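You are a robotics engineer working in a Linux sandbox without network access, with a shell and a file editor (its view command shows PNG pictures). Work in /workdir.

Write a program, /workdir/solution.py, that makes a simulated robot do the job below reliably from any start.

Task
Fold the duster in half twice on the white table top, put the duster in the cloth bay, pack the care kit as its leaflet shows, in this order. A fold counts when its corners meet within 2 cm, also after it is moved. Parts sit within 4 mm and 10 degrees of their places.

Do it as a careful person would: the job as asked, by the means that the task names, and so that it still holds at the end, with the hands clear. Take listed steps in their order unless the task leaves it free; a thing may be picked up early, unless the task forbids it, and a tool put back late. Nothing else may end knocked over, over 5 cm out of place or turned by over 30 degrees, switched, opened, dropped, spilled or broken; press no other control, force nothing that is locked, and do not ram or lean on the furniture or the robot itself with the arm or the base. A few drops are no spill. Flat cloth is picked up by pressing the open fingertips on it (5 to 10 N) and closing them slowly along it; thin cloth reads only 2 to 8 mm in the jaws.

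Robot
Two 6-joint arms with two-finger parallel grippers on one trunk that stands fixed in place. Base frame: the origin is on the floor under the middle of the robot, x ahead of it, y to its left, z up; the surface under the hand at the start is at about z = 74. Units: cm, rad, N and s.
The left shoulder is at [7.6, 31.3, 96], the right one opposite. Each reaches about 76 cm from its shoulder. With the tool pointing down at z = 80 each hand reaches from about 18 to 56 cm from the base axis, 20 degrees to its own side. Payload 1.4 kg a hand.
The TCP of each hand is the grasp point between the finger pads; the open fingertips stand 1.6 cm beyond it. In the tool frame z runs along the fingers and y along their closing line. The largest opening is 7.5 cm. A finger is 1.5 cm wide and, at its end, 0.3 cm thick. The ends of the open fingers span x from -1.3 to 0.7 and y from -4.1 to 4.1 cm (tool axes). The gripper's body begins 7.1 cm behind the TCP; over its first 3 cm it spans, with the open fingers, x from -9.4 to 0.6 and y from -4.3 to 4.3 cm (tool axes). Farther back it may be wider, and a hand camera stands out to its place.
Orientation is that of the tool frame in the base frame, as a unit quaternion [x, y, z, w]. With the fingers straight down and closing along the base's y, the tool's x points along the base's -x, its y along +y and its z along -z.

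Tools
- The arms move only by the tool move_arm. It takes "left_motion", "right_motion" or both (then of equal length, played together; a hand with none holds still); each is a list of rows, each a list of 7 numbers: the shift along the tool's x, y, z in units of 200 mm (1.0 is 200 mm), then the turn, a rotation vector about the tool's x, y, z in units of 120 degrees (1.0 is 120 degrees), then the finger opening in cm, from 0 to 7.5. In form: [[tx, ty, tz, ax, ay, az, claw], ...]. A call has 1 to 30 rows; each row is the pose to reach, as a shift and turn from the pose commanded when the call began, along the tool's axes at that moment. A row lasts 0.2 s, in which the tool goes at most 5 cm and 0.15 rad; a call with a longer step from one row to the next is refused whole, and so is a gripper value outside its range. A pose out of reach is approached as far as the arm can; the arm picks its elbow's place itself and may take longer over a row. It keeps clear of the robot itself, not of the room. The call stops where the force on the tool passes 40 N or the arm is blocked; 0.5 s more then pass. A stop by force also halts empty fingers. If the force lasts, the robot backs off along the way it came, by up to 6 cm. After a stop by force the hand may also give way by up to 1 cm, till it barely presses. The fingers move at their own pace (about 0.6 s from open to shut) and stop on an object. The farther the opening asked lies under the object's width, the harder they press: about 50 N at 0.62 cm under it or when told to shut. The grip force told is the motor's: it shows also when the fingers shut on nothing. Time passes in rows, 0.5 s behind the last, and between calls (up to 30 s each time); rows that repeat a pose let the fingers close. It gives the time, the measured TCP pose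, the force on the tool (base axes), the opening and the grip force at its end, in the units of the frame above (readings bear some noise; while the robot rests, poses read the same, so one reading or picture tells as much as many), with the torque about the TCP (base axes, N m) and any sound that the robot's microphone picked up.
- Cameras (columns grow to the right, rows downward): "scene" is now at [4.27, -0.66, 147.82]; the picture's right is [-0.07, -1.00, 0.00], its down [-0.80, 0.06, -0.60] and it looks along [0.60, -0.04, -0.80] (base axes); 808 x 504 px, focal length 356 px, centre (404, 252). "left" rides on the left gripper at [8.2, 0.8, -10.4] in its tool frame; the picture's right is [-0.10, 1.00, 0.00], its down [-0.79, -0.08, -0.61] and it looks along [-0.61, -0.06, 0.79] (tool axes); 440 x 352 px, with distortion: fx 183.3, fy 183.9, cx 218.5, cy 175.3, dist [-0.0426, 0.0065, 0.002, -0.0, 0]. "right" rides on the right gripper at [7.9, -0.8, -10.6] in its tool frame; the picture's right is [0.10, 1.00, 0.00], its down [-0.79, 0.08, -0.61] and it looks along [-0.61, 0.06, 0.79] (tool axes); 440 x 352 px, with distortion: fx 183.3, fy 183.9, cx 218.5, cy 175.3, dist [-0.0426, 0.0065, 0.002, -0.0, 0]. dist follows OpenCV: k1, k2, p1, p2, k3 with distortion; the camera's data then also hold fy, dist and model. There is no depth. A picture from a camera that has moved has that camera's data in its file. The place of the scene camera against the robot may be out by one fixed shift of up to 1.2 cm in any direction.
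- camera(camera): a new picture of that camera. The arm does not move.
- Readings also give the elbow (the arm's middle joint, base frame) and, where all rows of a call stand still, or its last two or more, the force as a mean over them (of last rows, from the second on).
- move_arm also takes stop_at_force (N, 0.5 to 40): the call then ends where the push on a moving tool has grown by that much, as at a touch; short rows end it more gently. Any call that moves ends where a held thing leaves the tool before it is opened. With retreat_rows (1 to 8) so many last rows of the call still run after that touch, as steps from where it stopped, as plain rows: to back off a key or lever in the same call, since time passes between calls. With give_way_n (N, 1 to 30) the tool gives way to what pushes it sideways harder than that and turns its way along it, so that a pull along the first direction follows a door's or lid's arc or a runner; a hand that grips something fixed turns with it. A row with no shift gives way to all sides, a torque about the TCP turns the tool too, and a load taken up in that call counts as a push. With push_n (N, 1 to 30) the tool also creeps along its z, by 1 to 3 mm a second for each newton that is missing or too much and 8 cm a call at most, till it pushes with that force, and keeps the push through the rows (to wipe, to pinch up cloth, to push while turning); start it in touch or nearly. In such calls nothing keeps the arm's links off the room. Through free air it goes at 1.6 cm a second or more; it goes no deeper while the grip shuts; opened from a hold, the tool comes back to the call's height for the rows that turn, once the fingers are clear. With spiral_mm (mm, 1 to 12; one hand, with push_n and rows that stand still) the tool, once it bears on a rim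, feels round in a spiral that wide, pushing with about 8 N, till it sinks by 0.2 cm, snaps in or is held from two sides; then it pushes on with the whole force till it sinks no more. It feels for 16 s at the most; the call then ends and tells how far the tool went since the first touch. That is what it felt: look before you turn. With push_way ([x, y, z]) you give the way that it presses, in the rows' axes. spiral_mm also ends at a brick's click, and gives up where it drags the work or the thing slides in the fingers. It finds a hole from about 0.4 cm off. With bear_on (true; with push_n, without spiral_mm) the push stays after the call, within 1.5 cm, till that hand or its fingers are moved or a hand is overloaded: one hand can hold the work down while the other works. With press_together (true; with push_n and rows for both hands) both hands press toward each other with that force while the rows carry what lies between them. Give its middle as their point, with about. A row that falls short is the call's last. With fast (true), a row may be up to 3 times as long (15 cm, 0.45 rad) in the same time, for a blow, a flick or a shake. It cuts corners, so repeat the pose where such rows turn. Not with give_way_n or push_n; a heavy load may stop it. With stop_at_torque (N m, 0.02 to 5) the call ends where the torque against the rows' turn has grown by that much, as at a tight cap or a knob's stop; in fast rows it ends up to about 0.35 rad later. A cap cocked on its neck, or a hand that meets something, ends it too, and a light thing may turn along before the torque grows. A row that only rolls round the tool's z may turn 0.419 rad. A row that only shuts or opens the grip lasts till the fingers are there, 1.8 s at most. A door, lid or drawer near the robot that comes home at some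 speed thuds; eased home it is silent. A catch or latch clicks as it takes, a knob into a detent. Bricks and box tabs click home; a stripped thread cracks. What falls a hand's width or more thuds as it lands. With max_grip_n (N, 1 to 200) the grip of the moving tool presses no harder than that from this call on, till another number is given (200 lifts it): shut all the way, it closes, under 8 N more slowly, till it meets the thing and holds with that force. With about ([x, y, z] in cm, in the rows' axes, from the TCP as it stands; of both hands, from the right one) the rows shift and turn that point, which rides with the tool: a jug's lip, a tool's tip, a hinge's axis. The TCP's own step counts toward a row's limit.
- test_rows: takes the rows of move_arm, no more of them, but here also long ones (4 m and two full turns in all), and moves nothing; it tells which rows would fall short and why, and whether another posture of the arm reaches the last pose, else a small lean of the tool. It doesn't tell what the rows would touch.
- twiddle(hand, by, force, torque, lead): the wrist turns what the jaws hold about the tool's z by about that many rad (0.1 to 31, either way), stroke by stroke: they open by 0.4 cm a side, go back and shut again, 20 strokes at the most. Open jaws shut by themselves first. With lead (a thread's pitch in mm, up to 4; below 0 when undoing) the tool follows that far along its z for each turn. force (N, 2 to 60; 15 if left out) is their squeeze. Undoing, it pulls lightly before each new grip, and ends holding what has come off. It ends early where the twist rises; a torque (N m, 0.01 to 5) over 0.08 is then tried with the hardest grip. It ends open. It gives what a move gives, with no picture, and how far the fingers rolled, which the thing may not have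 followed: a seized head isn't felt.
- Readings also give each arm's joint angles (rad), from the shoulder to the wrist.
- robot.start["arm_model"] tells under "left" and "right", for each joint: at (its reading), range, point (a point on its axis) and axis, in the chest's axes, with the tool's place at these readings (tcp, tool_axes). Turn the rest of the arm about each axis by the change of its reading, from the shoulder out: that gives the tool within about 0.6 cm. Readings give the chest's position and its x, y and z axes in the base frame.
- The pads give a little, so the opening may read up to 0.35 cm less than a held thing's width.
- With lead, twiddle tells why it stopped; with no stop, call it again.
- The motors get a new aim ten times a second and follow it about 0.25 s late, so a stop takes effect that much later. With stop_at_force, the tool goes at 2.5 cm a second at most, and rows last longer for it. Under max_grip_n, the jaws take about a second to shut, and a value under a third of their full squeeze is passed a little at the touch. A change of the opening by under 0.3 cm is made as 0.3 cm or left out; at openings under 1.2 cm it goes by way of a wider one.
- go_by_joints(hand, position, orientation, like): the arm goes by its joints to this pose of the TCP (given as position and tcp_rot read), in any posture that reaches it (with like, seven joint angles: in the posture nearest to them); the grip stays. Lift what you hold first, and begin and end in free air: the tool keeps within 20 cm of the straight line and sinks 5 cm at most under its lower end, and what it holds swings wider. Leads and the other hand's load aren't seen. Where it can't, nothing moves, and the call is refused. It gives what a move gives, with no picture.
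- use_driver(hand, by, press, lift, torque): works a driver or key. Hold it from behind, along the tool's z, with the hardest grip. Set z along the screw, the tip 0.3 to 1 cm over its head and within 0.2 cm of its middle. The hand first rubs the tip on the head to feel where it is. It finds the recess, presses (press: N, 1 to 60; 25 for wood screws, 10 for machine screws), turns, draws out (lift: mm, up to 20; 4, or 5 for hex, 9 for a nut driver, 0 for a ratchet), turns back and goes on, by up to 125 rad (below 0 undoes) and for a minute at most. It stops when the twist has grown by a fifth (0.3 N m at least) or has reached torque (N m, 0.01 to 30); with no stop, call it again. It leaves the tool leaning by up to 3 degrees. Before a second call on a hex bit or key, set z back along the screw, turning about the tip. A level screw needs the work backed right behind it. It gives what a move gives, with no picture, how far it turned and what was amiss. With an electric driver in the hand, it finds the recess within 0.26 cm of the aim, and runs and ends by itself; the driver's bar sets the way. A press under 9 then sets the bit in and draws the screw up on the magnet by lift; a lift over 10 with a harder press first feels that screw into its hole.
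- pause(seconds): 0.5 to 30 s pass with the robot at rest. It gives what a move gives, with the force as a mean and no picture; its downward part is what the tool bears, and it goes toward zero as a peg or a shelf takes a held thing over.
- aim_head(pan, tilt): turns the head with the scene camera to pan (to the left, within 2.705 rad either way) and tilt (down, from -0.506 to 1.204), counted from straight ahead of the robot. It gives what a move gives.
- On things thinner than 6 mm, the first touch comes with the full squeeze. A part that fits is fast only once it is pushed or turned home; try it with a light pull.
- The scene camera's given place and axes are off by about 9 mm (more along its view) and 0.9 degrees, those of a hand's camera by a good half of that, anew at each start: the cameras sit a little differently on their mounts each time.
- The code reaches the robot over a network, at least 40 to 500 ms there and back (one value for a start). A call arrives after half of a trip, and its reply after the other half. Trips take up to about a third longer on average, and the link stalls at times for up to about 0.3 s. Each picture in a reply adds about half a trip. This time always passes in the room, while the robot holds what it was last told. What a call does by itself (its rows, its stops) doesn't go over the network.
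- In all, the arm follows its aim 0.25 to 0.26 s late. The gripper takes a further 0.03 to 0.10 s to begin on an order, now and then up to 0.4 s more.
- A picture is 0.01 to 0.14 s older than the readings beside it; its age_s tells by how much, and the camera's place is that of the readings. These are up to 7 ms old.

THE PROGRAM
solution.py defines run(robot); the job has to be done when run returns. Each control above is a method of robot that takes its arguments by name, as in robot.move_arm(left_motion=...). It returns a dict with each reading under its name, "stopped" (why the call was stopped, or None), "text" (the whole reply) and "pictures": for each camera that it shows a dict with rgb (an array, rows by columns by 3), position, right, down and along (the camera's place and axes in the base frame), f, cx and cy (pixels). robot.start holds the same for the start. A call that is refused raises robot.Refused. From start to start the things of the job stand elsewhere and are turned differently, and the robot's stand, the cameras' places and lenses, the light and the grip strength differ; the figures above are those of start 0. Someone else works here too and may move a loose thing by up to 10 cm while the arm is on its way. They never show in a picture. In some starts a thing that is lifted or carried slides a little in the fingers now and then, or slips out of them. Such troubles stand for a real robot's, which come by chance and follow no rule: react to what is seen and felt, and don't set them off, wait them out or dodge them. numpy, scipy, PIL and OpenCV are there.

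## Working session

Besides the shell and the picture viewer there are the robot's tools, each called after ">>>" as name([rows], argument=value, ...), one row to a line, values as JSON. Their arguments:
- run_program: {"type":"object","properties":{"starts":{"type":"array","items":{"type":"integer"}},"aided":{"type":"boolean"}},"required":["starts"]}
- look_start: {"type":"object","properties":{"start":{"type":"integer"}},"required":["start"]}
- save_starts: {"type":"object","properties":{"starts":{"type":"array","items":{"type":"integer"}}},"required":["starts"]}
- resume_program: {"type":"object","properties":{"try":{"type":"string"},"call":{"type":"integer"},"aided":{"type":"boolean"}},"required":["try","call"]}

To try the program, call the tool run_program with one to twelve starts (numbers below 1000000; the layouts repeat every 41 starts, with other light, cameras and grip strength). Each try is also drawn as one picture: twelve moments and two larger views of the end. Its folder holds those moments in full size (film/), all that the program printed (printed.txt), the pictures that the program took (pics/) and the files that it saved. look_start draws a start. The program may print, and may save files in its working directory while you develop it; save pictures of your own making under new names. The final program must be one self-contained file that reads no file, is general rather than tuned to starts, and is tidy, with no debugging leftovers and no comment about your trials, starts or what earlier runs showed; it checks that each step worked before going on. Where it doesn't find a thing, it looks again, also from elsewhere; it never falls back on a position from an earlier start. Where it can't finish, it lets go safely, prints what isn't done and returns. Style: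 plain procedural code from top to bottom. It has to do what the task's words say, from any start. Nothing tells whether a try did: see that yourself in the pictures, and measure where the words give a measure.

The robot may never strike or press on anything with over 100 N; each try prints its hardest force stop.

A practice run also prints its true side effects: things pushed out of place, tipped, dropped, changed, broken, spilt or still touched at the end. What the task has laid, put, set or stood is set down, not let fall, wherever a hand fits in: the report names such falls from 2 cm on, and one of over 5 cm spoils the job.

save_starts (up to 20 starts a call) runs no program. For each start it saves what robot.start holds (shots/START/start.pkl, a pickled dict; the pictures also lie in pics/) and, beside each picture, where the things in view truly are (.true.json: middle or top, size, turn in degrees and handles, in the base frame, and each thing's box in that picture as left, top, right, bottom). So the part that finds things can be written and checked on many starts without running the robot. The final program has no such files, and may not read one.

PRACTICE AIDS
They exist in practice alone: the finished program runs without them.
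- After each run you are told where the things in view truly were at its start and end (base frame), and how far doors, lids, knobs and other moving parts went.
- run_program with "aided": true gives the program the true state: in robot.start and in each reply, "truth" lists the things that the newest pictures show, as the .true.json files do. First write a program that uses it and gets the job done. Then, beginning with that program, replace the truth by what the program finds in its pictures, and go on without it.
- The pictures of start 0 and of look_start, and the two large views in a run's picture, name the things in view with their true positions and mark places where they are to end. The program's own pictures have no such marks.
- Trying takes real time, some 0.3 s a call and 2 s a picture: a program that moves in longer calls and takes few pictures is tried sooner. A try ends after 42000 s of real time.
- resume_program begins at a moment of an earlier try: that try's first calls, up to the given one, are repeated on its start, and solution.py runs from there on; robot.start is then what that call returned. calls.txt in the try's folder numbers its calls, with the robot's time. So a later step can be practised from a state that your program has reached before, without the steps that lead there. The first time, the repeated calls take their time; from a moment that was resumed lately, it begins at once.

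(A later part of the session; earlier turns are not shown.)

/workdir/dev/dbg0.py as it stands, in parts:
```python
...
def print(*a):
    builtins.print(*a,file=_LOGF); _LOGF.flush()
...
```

```bash
cd /workdir/runs && for d in 165_*; do echo "== $d"; grep -E "Not done|FOLDED|VERDICT|MEASURE|HEM|INBAY|REJECTED|LOST|zone left" $d/log.txt | cut -c1-200; done
```

```text
== 165_start1
 171.4 zone left with []
 457.6 MEASURE 1 left 0.5 0.5
 457.6 MEASURE 1 right 0.7 0.7
 457.6 FOLDED (0.0 0.0 0.3) (0.0 0.1 0.8) True
 457.6 VERDICT 1 True [0.8, 29.1, 0.3, 29.2, 29.2, 29.1]
 530.1 HEM 12.085366026831634
 601.0 MEASURE 2 left None
 601.0 VERDICT 2 False [1.0, 11.6, 9.5, 3.5, 12.4, 2.6]
 614.3 REJECTED 2 [1.0, 11.8, 9.6, 3.7, 12.6, 2.8]
1092.1 Not done: folding the duster and putting it in the cloth bay (time).
== 165_start12
 350.4 zone left with []
1030.5 LOST 0.18 0.23 ['work_on_duster', 'spread_more', 'by_corner', 'turn_out', 'carry_cloth']
1215.0 Not done: folding the duster and putting it in the cloth bay (time).
== 165_start15
 166.4 zone left with []
 468.9 MEASURE 1 left 0.5 0.6
 468.9 MEASURE 1 right 0.3 0.6
 468.9 FOLDED (0.3 -1.3 0.2) (0.5 1.1 0.3) True
 468.9 VERDICT 1 True [1.2, 28.9, 1.3, 28.7, 30.0, 27.6]
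 535.1 HEM 10.5
 597.1 MEASURE 2 left 4.0 2.3
 597.1 VERDICT 2 False [2.5, 3.5, 3.0, 3.8, 1.8, 3.2]
 609.2 REJECTED 2 [2.5, 3.5, 3.0, 3.8, 1.8, 3.2]
1023.8 Not done: folding the duster and putting it in the cloth bay (time).
== 165_start19
 156.1 zone left with []
 298.9 LOST 5.29 5.02 ['work_on_duster', 'spread_more', 'by_corner', 'turn_out', 'take_up', 'approach']
 473.1 MEASURE 1 left 0.8 0.7
 473.1 MEASURE 1 right 0.4 0.4
 473.1 FOLDED (-0.1 1.2 1.3) (0.5 0.0 0.7) True
 473.1 VERDICT 1 True [0.9, 29.5, 1.8, 28.3, 29.5, 28.3]
 536.9 HEM 10.5
 550.5 LOST 0.0 0.21 ['work_on_duster', 'second_fold', 'take_both_layers']
 569.0 REJECTED 1 [0.9, 28.8, 0.6, 28.6, 29.1, 28.3]
 808.8 LOST 7.5 0.25 ['work_on_duster', 'spread_more', 'by_corner', 'turn_out', 'take_up']
1052.0 Not done: folding the duster and putting it in the cloth bay (time).
1322.9 Not done: packing the part 'cork' (the part 'cork' is not in its pocket).
1712.9 Not done: packing the part 'yellow' (the part 'yellow' is not in its pocket).
2165.9 Not done: packing the part 'cork' (the part 'cork' is not in its pocket).
2273.6 Not done: packing the part 'yellow' (the part 'yellow' is not in its pocket).
== 165_start22
 189.8 zone left with []
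 780.4 LOST 5.22 5.18 ['work_on_duster', 'spread_more', 'by_corner', 'turn_out', 'take_up']
1067.3 Not done: folding the duster and putting it in the cloth bay (time).
1265.5 Not done: packing the part 'tin' (the part 'tin' is not in its pocket).
1474.3 Not done: packing the part 'cork' (the part 'cork' is not in its pocket).
1887.5 Not done: packing the part 'tin' (the part 'tin' is not in its pocket).
2021.0 Not done: packing the part 'cork' (the part 'cork' is not in its pocket).
== 165_start25
 268.8 zone left with []
 934.5 MEASURE 1 left 1.1 1.5
 934.5 MEASURE 1 right 0.8 1.2
 934.5 FOLDED (-0.4 -0.1 0.4) (-0.1 0.1 0.6) True
 934.5 VERDICT 1 True [29.4, 0.6, 29.2, 0.6, 29.3, 29.3]
1007.3 HEM 11.044615267296205
1078.5 MEASURE 2 left 2.8 2.4
1078.5 VERDICT 2 False [2.1, 1.6, 0.9, 0.3, 0.8, 2.3]
1090.9 REJECTED 2 [2.1, 1.6, 0.9, 0.3, 0.8, 2.3]
1187.1 Not done: folding the duster and putting it in the cloth bay (time).
== 165_start27
 106.4 zone left with []
 748.9 MEASURE 1 left 0.5 1.0
 748.9 MEASURE 1 right 0.3 1.5
 748.9 FOLDED (-3.5 -2.7 1.6) (-6.4 -0.5 0.1) True
 748.9 VERDICT 1 True [28.5, 6.4, 26.4, 4.7, 29.5, 26.3]
 808.1 HEM 11.899051193702775
 866.5 MEASURE 2 left 2.8 2.8
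 866.5 VERDICT 2 False [2.7, 6.8, 5.3, 8.2, 4.1, 10.7]
 877.7 REJECTED 2 [2.7, 6.8, 5.3, 8.2, 4.1, 10.7]
 959.9 Not done: folding the duster and putting it in the cloth bay (time).
1137.8 Not done: packing the part 'tin' (the part 'tin' is not in its pocket).
1297.1 Not done: packing the part 'cork' (the part 'cork' is not in its pocket).
1642.0 Not done: packing the part 'white' (the part 'white' is not to be found).
1773.3 Not done: packing the part 'tin' (the part 'tin' is not in its pocket).
1880.3 Not done: packing the part 'cork' (the part 'cork' is not in its pocket).
2019.4 Not done: packing the part 'white' (the part 'white' is not to be found).
== 165_start3
 163.5 zone left with []
 467.2 MEASURE 1 left 0.2 0.5
 467.2 MEASURE 1 right 3.8 2.2
 467.2 FOLDED (-5.6 -0.6 1.2) (-5.9 -0.5 0.0) False
 467.2 VERDICT 1 False [5.8, 29.3, 5.9, 29.2, 29.8, 29.9]
 478.4 REJECTED 1 [5.8, 29.3, 5.9, 29.2, 29.8, 29.9]
 550.5 LOST 5.14 5.18 ['work_on_duster', 'spread_more', 'by_corner', 'turn_out', 'take_up', 'approach']
 754.2 MEASURE 1 left 1.5 0.6
 754.2 MEASURE 1 right 0.3 1.4
 754.2 FOLDED (0.0 -0.3 1.6) (0.2 -0.1 0.5) True
 754.2 VERDICT 1 True [29.0, 1.6, 29.2, 0.5, 29.3, 28.9]
 821.7 HEM 12.5
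 885.1 MEASURE 2 left None
 885.1 VERDICT 2 False [2.3, 1.5, 4.0, 0.5, 3.7, 2.6]
 897.2 REJECTED 2 [2.3, 1.5, 4.0, 0.6, 3.7, 2.6]
1048.0 Not done: folding the duster and putting it in the cloth bay (time).
== 165_start30
 226.2 zone left with []
 510.4 MEASURE 1 left 0.0 1.2
 510.4 MEASURE 1 right 0.0 1.6
 510.4 FOLDED (-6.7 -0.8 0.2) (-6.7 -0.5 0.5) True
 510.4 VERDICT 1 True [29.1, 6.7, 29.4, 6.8, 29.6, 30.5]
 576.3 HEM 11.077031222968124
 644.5 MEASURE 2 left 0.0 0.6
 644.5 VERDICT 2 True [10.4, 6.6, 2.6, 10.9, 13.4, 4.8]
 706.7 INBAY True [-7.53  2.92] [8.43 6.72]
 706.7 REJECTED 3 [9.6, 7.1, 1.6, 11.1, 12.4, 5.7]
1089.7 LOST 0.22 0.22 ['work_on_duster', 'spread_more', 'by_corner', 'turn_out', 'carry_cloth']
1110.9 Not done: folding the duster and putting it in the cloth bay (time).
== 165_start5
 169.4 zone left with []
 617.2 LOST 0.0 0.18 ['work_on_duster', 'spread_more', 'by_corner', 'turn_out', 'carry_cloth']
 863.2 LOST 5.24 5.19 ['work_on_duster', 'spread_more', 'by_corner', 'turn_out', 'take_up']
1058.0 Not done: folding the duster and putting it in the cloth bay (time).
== 165_start7
 213.2 zone left with []
 487.7 MEASURE 1 left 1.7 2.1
 487.7 MEASURE 1 right 0.3 1.1
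 487.7 FOLDED (-0.6 0.3 1.1) (0.3 0.5 0.2) False
 487.7 VERDICT 1 False [0.6, 29.4, 1.3, 29.2, 28.9, 29.7]
 498.5 REJECTED 1 [0.6, 29.4, 1.3, 29.2, 28.9, 29.7]
 644.9 MEASURE 1 left 0.3 1.0
 644.9 MEASURE 1 right 0.3 1.3
 644.9 FOLDED (0.1 0.1 0.5) (0.6 -0.3 0.5) True
 644.9 VERDICT 1 True [0.8, 29.3, 0.5, 28.9, 29.0, 29.2]
 708.7 HEM 12.5
 723.9 LOST 0.0 0.23 ['work_on_duster', 'second_fold', 'take_both_layers']
 742.6 REJECTED 1 [0.9, 29.3, 0.6, 29.0, 29.1, 29.2]
 966.0 LOST 5.97 0.2 ['work_on_duster', 'spread_more', 'by_corner', 'turn_out', 'take_up']
1129.3 Not done: folding the duster and putting it in the cloth bay (time).
== 165_start9
 233.0 zone left with []
1144.1 Not done: folding the duster and putting it in the cloth bay (time).
1345.2 Not done: packing the part 'tin' (the part 'tin' is not in its pocket).
1536.8 Not done: packing the part 'cork' (the part 'cork' is not in its pocket).
2250.2 Not done: packing the part 'tin' (the part 'tin' is not in its pocket).
2376.4 Not done: packing the part 'cork' (the part 'cork' is not in its pocket).
```

```bash
cd /workdir/dev && cat dbg4.py; cd ../runs; for s in 1 3 7 15 19 25; do echo "== $s"; awk '/TURNED/{p=1} p{print} /REJECTED/{if(p) exit}' 165_start$s/log.txt | grep -vE "bear|is_strip|MARK|mark" | cut -c1-230 | head -32; done
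```

```text
def uvz(p):
    O, U = S['frame']
    q = np.atleast_2d(p) - at(O, 74)
    return np.stack([q[:, :2] @ U, q[:, :2] @ -left_of(U), q[:, 2]], 1).round(1).tolist()

def state(tag):
    if not tr(): return
    C = np.array(tr()[0])[S['layers']] + at(gauge(), 0)
    print(tag, uvz(C), 'L', uvz(tip_of('left')), gap('left'), 'max', max(dists()))

def set_layers(U):
    C = np.array(tr()[0]); o = np.argsort(C[:, :2] @ U); far, near = list(o[2:]), list(o[:2])
    mate = {f: next((n for n in near if (n - f) % 2), near[0]) for f in far}
    far.sort(key=lambda f: C[f, 2] + C[mate[f], 2])
    S['layers'] = [far[0], far[1], mate[far[1]], mate[far[0]]]

def samples2(tag, O=None, U=None):
    keep(look('left'), 'f2' + tag)
    if O is not None:
        S['frame'] = (O, U); set_layers(U)
    state(tag.upper())

def packet_views(outline):
    middle, diagonal = diagonal_of(outline)
    U = heading(S['open corner'] + math.pi / 4); V = -left_of(U); S['far'] = (middle, diagonal, outline)
    S['grip']['left'] = OPEN
    for k, (tag, u, v, z, yaw, pitch) in enumerate((('pktop', 3, 0, 6.5, 0, 0.15), ('pklow', 3.5, 1, 2.8, 0, 0.45), ('pkcorner', 5.4, 5.4, 3, -0.785, 0.15))):
        pose = holding('left', middle + u * U + v * V, z, tool(angle_of(-U) + yaw, pitch))
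        if clearance(placed(hand_points(OPEN), pose), obstacles(('duster',))) > 0.5:
            travel({'left': [pose]}) if k else go_over('left', pose)
            sample_view(look('left'), tag, U)
    withdraw(['left'])

def samples1(end, ahead):
    S.pop('layers', None); S['ahead'] = ahead; S['far'] = (end, ahead)
    S['grip'].update(left=OPEN, right=OPEN)
    travel(facing(end, ahead, 25, [(2, 4.0)] * 2))
    for hand in SIDE: sample_view(look(hand), 'one' + hand, ahead)
    print('FOLDED', strip_err(ahead))


def hanging(tag, hands):
    keep(picture('scene'), 'hang' + tag)
    if tr():
        C = np.array(tr()[0]) + at(gauge(), 0)
        print('HANG', tag, len(hands), 'below', (tip_of(list(hands)[0])[2] - C[:, 2]).round(1), dists())

def patted(tag, corners):
    return
    for hand in corners:
        keep(look(hand), 'pat' + tag + hand)
        print('   pat', tag, hand, tip_of(hand) - at(corners[hand]['tip'], 74), S['last'][hand + '_ft_force'],
              tr() and [(np.array(c) + at(gauge() - corners[hand]['tip'], -74)).round(1).tolist() for c in tr()[0] if norm(c[:2] - corners[hand]['tip']) < 9])

def samples3(tag):
    for hand in SIDE: keep(look(hand), 'sq' + tag + hand)
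    print('SQ', tag, layers(heading(0)), gap('left'), gap('right'), tip_of('left'), tip_of('right'), tr() and tr()[0][S['layers'][0]])

def tent(tag, ahead):
    sample_view(look('left'), 'tent' + tag, ahead) if tag == 'raised' else keep(look('left'), 'tent' + tag)
    if tag in ('raised', 'up'): keep(look('right'), 'tentR' + tag)
    if tr():
        A = np.array([[*ahead, 0], [*-left_of(ahead), 0], [0, 0, 1]]); O = at(tip_of('left')[:2], 74)
        C = np.array(tr()[0])[S['layers']] + at(gauge(), 0)
        print('TENT', tag, 'top/bottom', ((C[2:] - O) @ A.T).round(1).tolist(), 'tipz %.2f' % (tip_of('left')[2] - 74), 'K', ((tip_of('right') - O) @ A.T).round(1), 'F', S['last']['left_ft_force'][2], gap('left'), gap('right'), 'far', C[0].round(1))

def near_corner3(p):
    if not tr(): return
    E = np.array(tr()[0]) + at(gauge(), 0) - p; i = int(np.linalg.norm(E, axis=1).argmin()); return i, E[i].round(1).tolist()
== 1
 495.0 TURNED (-0.2 0.1 0.3) (-0.0 0.2 0.8)
 504.3 corner right 0.82 [29.92 -6.15] [-0.1  0.3] 0.00 (2, array([ 2.8, 14. ])) 
 522.5    pinch right [31.39 -4.88] open 5.2 down [0.02 0.01 0.11] got [ 2.11 -0.23  0.17] gap 0.17 (2, [-1.5, 11.7, -1.8])
 530.1 corner left 0.80 [30.9   6.73] [ 0.3 -0.4] -0.06 (3, array([0.3, 0.1])) 
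 530.1 DRAWN (-0.4 0.0 0.8) (-29.6 -3.4 0.6) (-29.4 -2.0 0.0) max 29.8
 530.1 HEM 12.085366026831634
 534.4 TENT crease top/bottom [[-1.5, -0.6, 0.3], [-1.4, -1.9, 0.1]] tipz 0.72 K [ 2.  10.7  2.5] F 5.9 5.85 0.17 far [60.6  4.1 74.1]
 537.8 TENTRAISED (-0.4 0.0 0.8) (-26.7 -4.1 3.1) (-29.0 -3.8 0.9) max 29.2
 537.8 TENT raised top/bottom [[1.1, -0.6, 3.2], [-1.2, -0.9, 1.0]] tipz 0.75 K [9.3 6.8 6.7] F 0.9 5.85 0.17 far [60.5  4.1 74.1]
 544.8 TENT shut top/bottom [[-1.5, 2.4, 2.9], [-0.6, -1.0, 1.8]] tipz 0.82 K [4.7 7.4 8.2] F 0.2 0.17 0.17 far [60.4  4.2 74.1]
 547.3 TENT up top/bottom [[0.9, 3.0, 5.1], [0.2, -0.8, 7.6]] tipz 6.56 K [ 0.7 12.5  7.5] F -0.2 0.17 0.17 far [60.2  4.3 74.1]
 553.0 HANG2 (-0.5 0.1 0.9) (-9.5 -1.7 21.2) (-9.5 2.5 25.2) max 27.0
 559.5 corner left 0.69 [43.    5.94] [ 2.9 -3.5] -0.16 (1, array([-0.2,  0.3])) 
 559.5 corner right 0.76 [43.   -8.94] [ 0.6 -2.9] -0.14 (1, array([ 2.1, 14.6])) 
 559.5 far (-0.9 0.0 1.0) (-15.1 -5.0 0.6) (-12.6 3.1 6.6) max 15.9
 563.7 corner left 0.74 [45.9   2.44] [0. 0.] 0.00 (1, array([-0.2,  0.4])) 
 563.7 corner right 0.77 [ 43.6  -11.84] [-0.1  0. ] -0.06 (2, array([-10.6,   9.2])) 
 566.6 DOWN left tip-far [-3.9  -1.58] [[5.5, 1.0, -1.2], [4.6, 1.2, -0.6], [0.9, 0.7, 0.6]]
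 566.6 DOWN right tip-far [-3.12  0.21] []
 571.1 RELEASED (-0.8 0.3 0.7) (-12.8 -2.8 2.0) (-3.6 0.6 0.5) max 13.3
 584.2    pat levels {'left': np.float64(0.6356983175704869)} [[-1.7, 0.9, 6.3]]
 588.9 corner left 0.55 [45.9   2.44] [0. 0.] 0.00 (2, array([-3.9, -0.6])) 
 596.2 PATTED (-0.8 0.3 0.7) (-12.5 -2.2 1.5) (-3.3 0.9 0.7) max 12.8
 601.0 corner left 0.55 [45.9   2.44] [0. 0.] 0.00 (2, array([-3.5, -0.5])) 
 601.0 CHK2LEFT (-0.8 0.3 0.6) (-12.1 -2.1 1.3) (-3.2 1.1 0.7) max 12.4
 601.0 MEASURE 2 left None
 601.0 VERDICT 2 False [1.0, 11.6, 9.5, 3.5, 12.4, 2.6]
 612.4 top 70 loop ([[54.3, 2.3, 74.1], [53.6, 2.7, 74.7], [41.8, 2.3, 75.5], [51.2, 4.1, 74.9]], 0.29, 77.6) area 222 [1.0, 11.8, 9.6, 3.7, 12.6, 2.8]
 614.3 PACKET
 614.3 REJECTED 2 [1.0, 11.8, 9.6, 3.7, 12.6, 2.8]
== 3
 790.2 TURNED (-0.1 -0.0 1.5) (0.3 -0.1 0.4)
 798.3 corner right 0.82 [29.99 -6.6 ] [-0.1  0.1] 0.00 (1, array([ 2.3, 14.2])) 
 814.6    pinch right [31.43 -5.48] open 5.2 down [ 0.06 -0.06 -0.06] got [ 1.86 -0.11 -0.04] gap 0.15 (1, [-0.9, 13.6, -0.8])
 821.7 corner left 0.75 [30.58  6.26] [1.3 2.2] -0.06 (2, array([ 0.1, -0.6])) 
 821.7 DRAWN (0.1 0.2 0.4) (-29.0 -0.7 1.2) (-29.0 0.4 0.1) max 29.1
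 821.7 HEM 12.5
 824.8 TENT crease top/bottom [[-1.3, -0.6, 1.6], [-1.3, -1.7, 0.5]] tipz 0.45 K [ 1.2 12.5  2.5] F 3.5 5.85 0.15 far [60.7  3.9 74.4]
 827.9 TENTRAISED (0.1 0.2 0.4) (-27.5 -0.5 2.6) (-28.3 0.2 1.3) max 28.4
 827.9 TENT raised top/bottom [[0.0, -0.8, 3.0], [-0.8, -1.5, 1.7]] tipz 0.46 K [9.2 7.5 6.6] F 1.0 5.85 0.15 far [60.7  3.9 74.4]
 834.2 TENT shut top/bottom [[-1.8, -0.5, 3.8], [-0.9, -2.1, 2.1]] tipz 1.10 K [3.5 7.1 8.2] F 2.0 0.22 0.15 far [60.7  4.  74.3]
 836.5 TENT up top/bottom [[-0.0, -0.1, 9.3], [-0.2, -2.0, 7.7]] tipz 6.12 K [ 0.4 13.1  7.2] F 0.0 0.22 0.15 far [60.9  3.9 74.4]
 841.4 HANG2 (-0.3 0.3 0.0) (-5.7 -2.8 27.1) (-6.0 -1.0 25.5) max 27.8
 847.4 corner left 0.77 [43.    5.92] [1.1 2.3] 0.00 (0, array([-0.3, -0.2])) 
 847.4 corner right 0.79 [43.   -8.92] [1.1 1.2] 0.03 (3, array([ 0.1, 15.3])) 
 847.4 far (-0.4 0.4 0.4) (-10.1 -2.4 8.3) (-10.5 -0.6 6.8) max 13.3
 850.6 corner left 0.77 [44.1   8.22] [ 0.6 -0.3] -0.06 (0, array([-0.2, -0. ])) 
 850.6 corner right 0.82 [44.1  -7.72] [0.2 0.2] -0.06 (3, array([ 0.5, 15. ])) 
 853.0 DOWN left tip-far [-4.65 -1.62] [[6.1, 0.8, -1.1], [1.6, 0.2, 2.4], [0.6, 2.0, 1.3], [6.4, 0.4, -1.4]]
 853.0 DOWN right tip-far [-2.88  0.79] []
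 856.8 RELEASED (-0.2 0.4 0.3) (-2.3 1.1 0.3) (-3.4 2.8 0.1) max 4.4
 869.2    pat levels {'left': np.float64(0.3678612104090888)} [[-1.0, 1.0, 5.4]]
 873.6 corner left 0.55 [44.7   7.92] [0. 0.] 0.00 (2, array([5.8, 2.6])) 
 880.4 PATTED (-0.1 0.4 0.3) (-2.3 1.2 0.2) (-3.2 3.0 0.1) max 4.4
 885.1 corner left 0.55 [44.7   7.92] [0. 0.] 0.00 (2, array([5.9, 2.1])) 
 885.1 CHK2LEFT (-0.1 0.4 0.3) (-2.3 1.2 0.3) (-3.1 2.5 0.2) max 4.0
 885.1 MEASURE 2 left None
 885.1 VERDICT 2 False [2.3, 1.5, 4.0, 0.5, 3.7, 2.6]
 895.7 top 112 loop ([[53.2, 7.8, 74.5], [51.0, 8.6, 74.4], [50.2, 9.9, 74.4], [53.3, 7.4, 74.1]], 0.28, 76.5) area 222 [2.3, 1.5, 4.0, 0.6, 3.7, 2.6]
 897.2 PACKET
 897.2 REJECTED 2 [2.3, 1.5, 4.0, 0.6, 3.7, 2.6]
== 7
 679.8 TURNED (-0.0 0.2 0.7) (0.6 -0.2 0.4)
 687.5 corner right 0.81 [29.9  -6.37] [-0.3  0.4] -0.05 (2, array([ 2.7, 14.2])) 
 701.8    pinch right [31.19 -5.04] open 5.2 down [0.07 0.03 0.03] got [ 2.11 -0.32  0.07] gap 0.23 (2, [-2.1, 12.5, -2.0])
 708.7 corner left 0.82 [30.49  6.5 ] [-0.1  0.1] 0.00 (3, array([ 0.1, -0.4])) 
 708.7 DRAWN (0.2 0.5 0.5) (-29.2 -1.1 0.4) (-29.0 -0.8 0.0) max 29.5
 708.7 HEM 12.5
 711.6 TENT crease top/bottom [[-1.6, -1.6, 0.5], [-1.4, -1.9, 0.1]] tipz 0.37 K [ 2.3 10.6  2.6] F 4.7 5.84 0.23 far [59.4  3.4 74.1]
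 714.4 TENTRAISED (0.2 0.5 0.4) (-27.1 -3.2 2.9) (-27.7 -3.4 1.9) max 28.2
 714.4 TENT raised top/bottom [[0.3, 0.3, 3.0], [-0.3, 0.6, 2.0]] tipz 0.45 K [9.3 6.9 6.7] F 1.1 5.84 0.23 far [59.4  3.4 74.1]
 718.3    PLAY stopped in row 15 (left hand): the force on the tool passed its limit at 40 N (the readings are from after the stop); the commanded pose is now the measured one []
 721.3 TENT shut top/bottom [[-2.4, 2.3, 1.9], [-2.9, 1.1, 1.4]] tipz 1.42 K [4.2 7.7 7.9] F 0.8 0.0 0.23 far [59.3  3.5 74.1]
 723.9 LOST 0.0 0.23 ['work_on_duster', 'second_fold', 'take_both_layers']
 741.2 top 88 loop ([[58.5, 2.7, 74.1], [58.8, 3.3, 74.7], [29.7, 6.6, 75.0], [29.8, 7.1, 74.7]], 0.5, 76.2) area 416 [0.9, 29.3, 0.6, 29.0, 29.1, 29.2]
 741.2 TURNED (-0.5 0.0 0.3) (0.6 -0.2 0.6)
 742.6 REJECTED 1 [0.9, 29.3, 0.6, 29.0, 29.1, 29.2]
== 15
 504.2 TURNED (0.4 -1.6 0.3) (0.4 1.2 0.2)
 512.3 corner right 0.82 [29.87 -5.87] [-0.1  0.2] 0.00 (2, array([ 1.9, 13.8])) 
 528.1    pinch right [31.33 -4.68] open 5.2 down [0.12 0.1  0.01] got [ 1.96 -0.17  0.04] gap 0.22 (2, [-3.1, 10.0, -2.2])
 535.1 corner left 0.70 [30.73  6.94] [-0.7 -2.2] 0.18 (2, array([-0.4, -0.8])) BLUNT
 535.1 DRAWN (1.3 -0.5 -0.3) (-27.2 -3.9 0.0) (-28.4 -4.8 -0.6) max 30.0
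 535.1 HEM 10.5
 538.3 TENT crease top/bottom [[-1.3, -0.8, 0.8], [-2.6, 0.2, 0.2]] tipz 0.42 K [2.3 9.  2.3] F 0.7 5.75 0.22 far [58.1  4.6 74.8]
 540.8 TENTRAISED (1.4 -0.4 -0.2) (-25.5 -4.4 1.7) (-25.4 -4.6 3.2) max 27.3
 540.8 TENT raised top/bottom [[0.1, -1.3, 2.4], [0.2, -1.1, 3.8]] tipz 0.19 K [8.  5.7 5.6] F 4.0 5.77 0.21 far [58.   4.6 74.7]
 544.4    PLAY stopped in row 13 (left hand): the force on the tool passed its limit at 41 N (the readings are from after the stop); the commanded pose is now the measured one []
 547.5 TENT shut top/bottom [[-0.9, -1.4, 1.7], [-2.2, 0.3, 4.5]] tipz 1.07 K [4.1 6.8 6.6] F 1.1 0.2 0.21 far [57.   5.4 75. ]
 549.5 TENT up top/bottom [[-0.2, -1.3, 8.0], [-0.3, 0.8, 10.9]] tipz 7.10 K [ 0.2 11.2  7.4] F 0.3 0.2 0.22 far [55.9  5.4 74.9]
 554.2 HANG2 (2.7 -0.4 -0.8) (-0.7 -0.1 24.9) (-0.5 -2.0 27.8) max 28.8
 560.2 corner left 0.76 [43.   5.9] [-0.2 -0. ] 0.00 (0, array([ 0.1, -0.9])) 
 560.2 corner right 0.76 [43.  -8.9] [-0.6  0.4] -0.03 (0, array([ 0.5, 13.5])) 
 560.2 far (2.6 -1.2 0.1) (-6.5 -0.7 6.9) (-6.1 -2.7 9.8) max 13.1
 563.4 corner left 0.66 [42.8  5.9] [ 0.  -0.8] -0.06 (0, array([ 0.2, -0.1])) 
 563.4 corner right 0.80 [42.4 -8.5] [0.  0.3] -0.06 (2, array([-3.7, 12. ])) 
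 565.6 DOWN left tip-far [-3.93 -1.52] [[5.6, 0.4, -1.5], [3.7, 1.7, -1.8], [2.3, -0.8, 2.6], [0.9, 1.2, 0.2]]
 565.6 DOWN right tip-far [-3.62  0.59] []
 569.4 RELEASED (2.1 -1.2 0.0) (-1.5 -2.9 0.4) (1.7 -3.0 0.6) max 4.1
 581.6    pat levels {'left': np.float64(0.5733645387857109)} [[1.3, -0.3, 4.4]]
 585.8 corner left 0.55 [42.8  5.1] [0. 0.] 0.00 (1, array([-0.8,  1. ])) 
 592.5 PATTED (2.1 -1.2 0.0) (-1.2 -3.0 0.3) (1.8 -3.1 0.6) max 3.8
 597.1 corner left 0.67 [42.8  5.1] [1.4 1. ] 0.11 (0, array([-0.1, -1.3])) BLUNT
 597.1 CHK2LEFT (2.1 -1.2 0.0) (-1.2 -2.9 0.3) (1.8 -3.0 0.6) max 3.8
 597.1 MEASURE 2 left 4.0 2.3
 597.1 VERDICT 2 False [2.5, 3.5, 3.0, 3.8, 1.8, 3.2]
 607.8 top 75 loop ([[43.5, 4.8, 74.1], [41.4, 6.1, 74.1], [43.1, 3.1, 74.7], [40.1, 3.2, 74.4]], 0.27, 76.7) area 215 [2.5, 3.5, 3.0, 3.8, 1.8, 3.2]
 609.2 PACKET
 609.2 REJECTED 2 [2.5, 3.5, 3.0, 3.8, 1.8, 3.2]
== 19
 507.6 TURNED (-0.2 1.1 1.5) (0.4 0.0 0.7)
 515.1 corner right 0.82 [29.89 -6.37] [-0.4  0.2] 0.00 (2, array([ 2.2, 14.1])) 
 530.2    pinch right [31.01 -5.12] open 5.2 down [0.12 0.05 0.29] got [ 1.61 -0.22  0.34] gap 0.23 (3, [-2.0, 8.7, -2.6])
 536.9 corner left 0.72 [30.25  6.44] [-1.8 -3.4] 0.30 (2, array([ 0.1, -0.9])) 
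 536.9 DRAWN (-0.5 0.5 0.7) (-29.5 -5.2 0.0) (-28.2 -5.1 0.0) max 30.0
 536.9 HEM 10.5
 540.1 TENT crease top/bottom [[-1.7, 0.2, 0.2], [-0.4, 0.2, 0.1]] tipz 0.40 K [2.6 8.2 2.6] F 5.7 5.73 0.23 far [58.3  4.4 74.1]
 542.4 TENTRAISED (-0.3 0.4 0.8) (-25.4 -5.7 4.0) (-25.5 -6.2 3.1) max 26.4
 542.4 TENT raised top/bottom [[0.9, 0.8, 4.1], [0.9, 1.4, 3.2]] tipz 0.49 K [7.6 5.7 6. ] F 3.2 5.73 0.21 far [58.   3.7 74.1]
 548.0 TENT shut top/bottom [[-0.9, 3.1, 4.1], [-0.6, 3.4, 0.2]] tipz 0.53 K [4.6 6.9 7.2] F 4.4 0.0 0.21 far [57.8  3.9 74.1]
 550.5 LOST 0.0 0.21 ['work_on_duster', 'second_fold', 'take_both_layers']
 567.7 top 62 loop ([[58.9, 3.7, 74.1], [58.6, 4.0, 74.9], [29.9, 1.2, 74.5], [30.4, 1.2, 74.1]], 0.45, 78.0) area 363 [0.9, 28.8, 0.6, 28.6, 29.1, 28.3]
 567.7 TURNED (-0.0 0.5 0.4) (0.3 0.3 0.8)
 569.0 REJECTED 1 [0.9, 28.8, 0.6, 28.6, 29.1, 28.3]
== 25
 972.6 TURNED (-0.7 0.1 0.4) (-0.0 0.1 0.7)
 981.6 corner right 0.83 [29.61 -6.41] [ 0.  -0.1] -0.03 (3, array([ 1.8, 14. ])) 
 999.8    pinch right [31.17 -5.51] open 5.2 down [ 0.04  0.01 -0.14] got [ 2.13 -0.05 -0.09] gap 0.23 (3, [-3.1, 10.6, -0.7])
1007.3 corner left 0.76 [30.02  6.35] [-1.2 -1.9] 0.24 (0, array([0.3, 0.5])) 
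1007.3 DRAWN (-0.2 -0.0 0.6) (-28.9 -4.1 1.8) (-29.7 -3.0 0.9) max 29.8
1007.3 HEM 11.044615267296205
1012.0 TENT crease top/bottom [[-1.0, 0.6, 1.1], [-1.8, -0.7, 0.4]] tipz 0.53 K [3.5 9.8 2.4] F 1.5 5.79 0.23 far [58.3  5.  74.1]
1015.0 TENTRAISED (-0.1 -0.1 0.7) (-27.0 -4.2 3.4) (-27.1 -4.0 3.1) max 27.6
1015.0 TENT raised top/bottom [[0.6, -1.1, 3.5], [0.5, -1.3, 3.2]] tipz 0.47 K [8.7 5.9 5.7] F 5.5 5.81 0.23 far [58.3  5.  74.1]
1019.4    PLAY stopped in row 14 (left hand): the force on the tool passed its limit at 53 N (the readings are from after the stop); the commanded pose is now the measured one []
1022.7 TENT shut top/bottom [[-1.9, 0.8, 4.4], [-1.9, 1.0, 4.6]] tipz 1.23 K [4.4 7.4 7.1] F 0.4 0.2 0.23 far [57.   5.8 74.1]
1025.1 TENT up top/bottom [[-0.2, 1.0, 10.5], [-0.3, 1.4, 10.6]] tipz 6.87 K [ 0.1 12.8  6.7] F -0.4 0.21 0.23 far [56.1  5.7 74.1]
1030.7 HANG2 (0.4 -2.4 0.1) (-3.5 -0.6 28.2) (-3.5 -1.0 28.3) max 28.5
1037.3 corner left 0.80 [43.    5.86] [-0.8  0.1] 0.05 (1, array([ 0.1, -0.8])) 
1037.3 corner right 0.75 [43.   -8.86] [-0.1 -1.7] -0.05 (2, array([-0.6, 14.2])) 
1037.3 far (0.0 -1.6 0.7) (-8.2 -1.2 9.6) (-8.3 -1.6 9.7) max 12.9
1041.2 corner left 0.83 [42.2   5.96] [0. 0.] 0.00 (1, array([ 0.1, -0.8])) 
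1041.2 corner right 0.82 [ 42.9  -10.56] [-0.3  0.4] 0.00 (2, array([-0.3, 13.8])) 
1044.1 DOWN left tip-far [-3.55 -1.6 ] [[2.1, -1.3, 2.9], [3.5, 1.3, -1.4], [3.6, -0.2, -0.7], [2.0, -0.9, 2.6]]
1044.1 DOWN right tip-far [-3.53  1.55] []
1048.6 RELEASED (0.1 -1.4 0.5) (0.0 -2.1 1.1) (0.0 -1.9 1.3) max 2.4
1061.8    pat levels {'left': np.float64(0.5090758630889667)} [[-0.3, 0.7, 1.5]]
1066.5 corner left 0.55 [42.2   5.96] [-0.8 -0.4] 0.00 (1, array([ 0.8, -0.1])) 
1073.9 PATTED (0.1 -1.4 0.4) (0.0 -2.1 1.0) (-0.1 -1.8 1.1) max 2.3
1078.5 corner left 0.81 [42.2   5.96] [0.3 0.3] 0.07 (1, array([-0.3, -0.7])) 
1078.5 CHK2LEFT (0.1 -1.5 0.4) (0.0 -2.1 1.0) (-0.1 -1.8 1.1) max 2.3
1078.5 MEASURE 2 left 2.8 2.4
1078.5 VERDICT 2 False [2.1, 1.6, 0.9, 0.3, 0.8, 2.3]
1089.1 top 94 loop ([[40.5, 3.9, 75.2], [40.5, 5.7, 74.1], [40.7, 4.2, 74.5], [40.6, 3.6, 75.1]], 0.26, 77.6) area 208 [2.1, 1.6, 0.9, 0.3, 0.8, 2.3]
1090.9 PACKET
1090.9 REJECTED 2 [2.1, 1.6, 0.9, 0.3, 0.8, 2.3]
```

```bash
ls -la /workdir/sim | head -40; cat /workdir/sim/cl.py | head -120; python3 -c "import mujoco; print(mujoco.__version__)"
```

```text
total 472
drwxr-xr-x 2 agent agent   4096 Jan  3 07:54 .
drwxr-xr-x 8 agent agent   4096 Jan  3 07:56 ..
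-rw-r--r-- 1 agent agent   3360 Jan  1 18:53 MUJOCO_LOG.TXT
-rw-r--r-- 1 agent agent   6546 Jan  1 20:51 back.py
-rw-r--r-- 1 agent agent   5950 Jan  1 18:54 cl.py
-rw-r--r-- 1 agent agent   1987 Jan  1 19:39 f2s.py
-rw-r--r-- 1 agent agent 418487 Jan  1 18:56 heaps.pkl
-rw-r--r-- 1 agent agent   3627 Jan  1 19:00 pol.py
-rw-r--r-- 1 agent agent   3694 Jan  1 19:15 pol2.py
-rw-r--r-- 1 agent agent   1413 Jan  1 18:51 speed.py
-rw-r--r-- 1 agent agent    954 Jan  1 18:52 x1.py
-rw-r--r-- 1 agent agent    373 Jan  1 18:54 x2.py
-rw-r--r-- 1 agent agent    193 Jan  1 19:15 x3.py
-rw-r--r-- 1 agent agent    796 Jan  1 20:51 x4.py
"""Own small cloth model (pinned vertices instead of fingers), cm outside."""
import mujoco, numpy as np, cv2, math, time
from scipy.spatial.transform import Rotation as Ro
mujoco.set_mju_user_warning(lambda s: None)
N=17; L=28.5; H=L/(N-1)
IJ=np.array([(i,j) for i in range(N) for j in range(N)]); MAT=IJ*H-L/2
def tris(i0=0,i1=N-1,j0=0,j1=N-1):
    T=[]
    for i in range(i0,i1):
        for j in range(j0,j1):
            a,b,c,e=i*N+j,(i+1)*N+j,(i+1)*N+j+1,i*N+j+1
            T+=[(a,b,c),(a,c,e)] if not ALT or (i+j)%2==0 else [(a,b,e),(b,c,e)]
    return np.array(T)
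ALT=False
CORN=[0,(N-1)*N,N*N-1,N-1]
def build(young=3e4,dt=0.004,mu=0.6,mut=0.4,damp=1.5,imp=0.95,r=0.001):
    m0=0.02/N/N
    bodies=''.join(f'<body name="v{k}" pos="{x/100} {y/100} 0"><joint type="slide" axis="1 0 0"/><joint type="slide" axis="0 1 0"/><joint type="slide" axis="0 0 1"/><inertial pos="0 0 0" mass="{m0}" diaginertia="1e-9 1e-9 1e-9"/></body>' for k,(x,y) in enumerate(MAT))
    def flex(name,T,inner):
        ids,loc=np.unique(T,return_inverse=True)
        return f'<flex name="{name}" dim="2" radius="{r}" body="{" ".join("v%d"%i for i in ids)}" vertex="{"0 0 0 "*len(ids)}" element="{" ".join(map(str,loc.ravel()))}">{inner}</flex>'
    fl=flex('c',tris(),f'<contact contype="0" conaffinity="0" selfcollide="none" internal="false"/><elasticity young="{young}" poisson="0" thickness="0.001" elastic2d="bend"/>')
    for k,(a,b) in enumerate([(0,0),(0,8),(8,0),(8,8)]):
        fl+=flex(f'p{k}',tris(a,a+8,b,b+8),f'<contact selfcollide="auto" internal="false" condim="3" friction="{mu}" solref="0.01 1" solimp="0.9 0.95 0.001"/>')
    eq=''.join(f'<connect body1="v{k}" anchor="0 0 0" active="false" solref="0.008 1" solimp="0.99 0.99 0.001"/>' for k in range(N*N))
    x=f'''<mujoco><option timestep="{dt}" integrator="Euler" solver="CG" iterations="30" tolerance="1e-7" jacobian="sparse"/><size memory="300M"/>
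<worldbody><geom type="plane" size="2 2 .1" friction="{mut}" priority="1" solref="0.01 1"/>{bodies}</worldbody><deformable>{fl}</deformable>
<equality>{eq}<flex flex="c" solref="{2*dt} 1" solimp="{imp} {imp} 0.001"/></equality></mujoco>'''
    m=mujoco.MjModel.from_xml_string(x); m.dof_damping[:]=damp*m0
    return m
def tool(yaw=0,pitch=0,roll=0): return Ro.from_euler('ZYX',[yaw,-pitch,roll]).as_matrix()   # x heading, y closing, z up
class Sim:
    def __init__(s,**kw): s.m=build(**kw); s.d=mujoco.MjData(s.m); s.h={}; s.set(np.c_[MAT,np.full(N*N,.1)])
    def set(s,X):
        mujoco.mj_resetData(s.m,s.d); s.d.qpos[:]=((X-np.c_[MAT,np.zeros(N*N)])/100).ravel(); s.h={}
    @property
    def X(s): return s.d.qpos.reshape(-1,3)*100+np.c_[MAT,np.zeros(N*N)]
    def apply(s):
        s.d.eq_active[:N*N]=0
        for g in s.h.values():
            s.d.eq_active[g['ids']]=1; s.m.eq_data[g['ids'],3:6]=(g['p']+g['loc']@tool(*g['a']).T)/100
    def wait(s,t):
        s.apply(); mujoco.mj_step(s.m,s.d,max(1,int(round(t/s.m.opt.timestep))))
        if not np.abs(s.d.qvel).max()<30: raise RuntimeError('blown')
    def grip(s,hand,spot,yaw,w=5.4,all_layers=False):
        X=s.X; p=np.array([*spot,0.]); Q=(X-p)@tool(yaw)
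        near=(np.abs(Q[:,0])<1.05)&(np.abs(Q[:,1])<w/2+.5)
        if not near.any(): return False
        if not all_layers:
            k=np.nonzero(near)[0]; seed=k[np.argmax(Q[k,2]-0.25*np.abs(Q[k,1]))]
            near&=np.linalg.norm(MAT-MAT[seed],axis=1)<w/2+1.6
        ids=np.nonzero(near)[0]; q=Q[ids]; mid=(q[:,1].max()+q[:,1].min())/2; mid=q[np.argmin(np.abs(q[:,1]-mid)),1]
        u=q[:,1]-mid; half=np.abs(u).max()
        g=s.h[hand]=dict(ids=ids,p=p,a=np.array([yaw,0.,0.]),loc=q)
        for th in np.linspace(0,1.45,40):
            f=th/1.45; g['loc']=np.c_[q[:,0],mid*(1-f)+u*np.cos(th),q[:,2]*(1-f)+.15*f+(half-np.abs(u))*np.sin(th)]; s.wait(.016)
        return True
    def move(s,ways,v=15.,hook=None):
        """ways: hand -> list of (x,y,z,yaw[,pitch[,roll]])"""
        for goals in zip(*ways.values()):
            G={h:np.r_[g,np.zeros(6-len(g))] for h,g in zip(ways,goals)}; A={h:np.r_[s.h[h]['p'],s.h[h]['a']] for h in ways}
            T=max(max(np.linalg.norm((G[h]-A[h])[:3])/v,np.abs(G[h]-A[h])[3:].max()/(v/12)) for h in ways); n=max(1,int(T/.008))
            for k in range(1,n+1):
                for h in ways: c=A[h]+(G[h]-A[h])*k/n; s.h[h]['p'],s.h[h]['a']=c[:3],c[3:]
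                s.wait(.008)
            if hook: hook()
    def drop(s,*hands):
        for h in hands or list(s.h): s.h.pop(h)
        s.wait(.6)
T=tris()
def mask(X,k=4):
    lo=X[:,:2].min(0)-2; P=((X[:,:2]-lo)*k*16).astype(np.int32); im=np.zeros((int(np.ptp(X[:,1])*k)+4*k,int(np.ptp(X[:,0])*k)+4*k),np.uint8)
    for t in P[T]: cv2.fillConvexPoly(im,t,1,8,4)
    return im,lo
def opened(X): return mask(X)[0].sum()/16/(L+.25)**2
def draw(X,view='top',k=3.5,size=170,tag='',marks=()):
    A={'top':[[0,-1,0],[-1,0,0],[0,0,1]],'front':[[0,-1,0],[0,0,-1],[-1,0,0]],'side':[[1,0,0],[0,0,-1],[0,-1,0]]}[view]
    Q=X@np.array(A,float).T; c=(Q.max(0)+Q.min(0))/2; Q=Q-c; im=np.full((size,size,3),225,np.uint8); P=Q[:,:2]*k+size/2
    n=np.cross(Q[T[:,1]]-Q[T[:,0]],Q[T[:,2]]-Q[T[:,0]]); n/=np.linalg.norm(n,axis=1,keepdims=True)
    for t in np.argsort(Q[T][:,:,2].mean(1)):
        sh=.45+.55*abs(n[t]@[.3,.3,.9]); col=np.array((40,130,235) if n[t,2]<0 else (200,150,70))*sh
        cv2.fillConvexPoly(im,(P[T[t]]*16).astype(np.int32),col.tolist(),8,4)
    for i,c_ in enumerate(CORN): cv2.putText(im,str(i),(int(P[c_,0])-4,int(P[c_,1])+4),0,.4,(0,0,0),1)
    for q in marks:
        u=((np.array([q[0],q[1],q[2] if len(q)>2 else 0.])@np.array(A,float).T-c)[:2]*k+size/2).astype(int); cv2.drawMarker(im,tuple(map(int,u)),(0,140,0),0,7,1)
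    cv2.putText(im,tag,(2,11),0,.38,(0,0,200),1); im[-1]=im[:,-1]=0
    return im
def sheet(rows,f='/tmp/m.png'):
    R=[np.hstack(r) for r in rows]; W=max(r.shape[1] for r in R); cv2.imwrite(f,np.vstack([np.pad(r,((0,0),(0,W-r.shape[1]),(0,0))) for r in R]))
3.10.0
```

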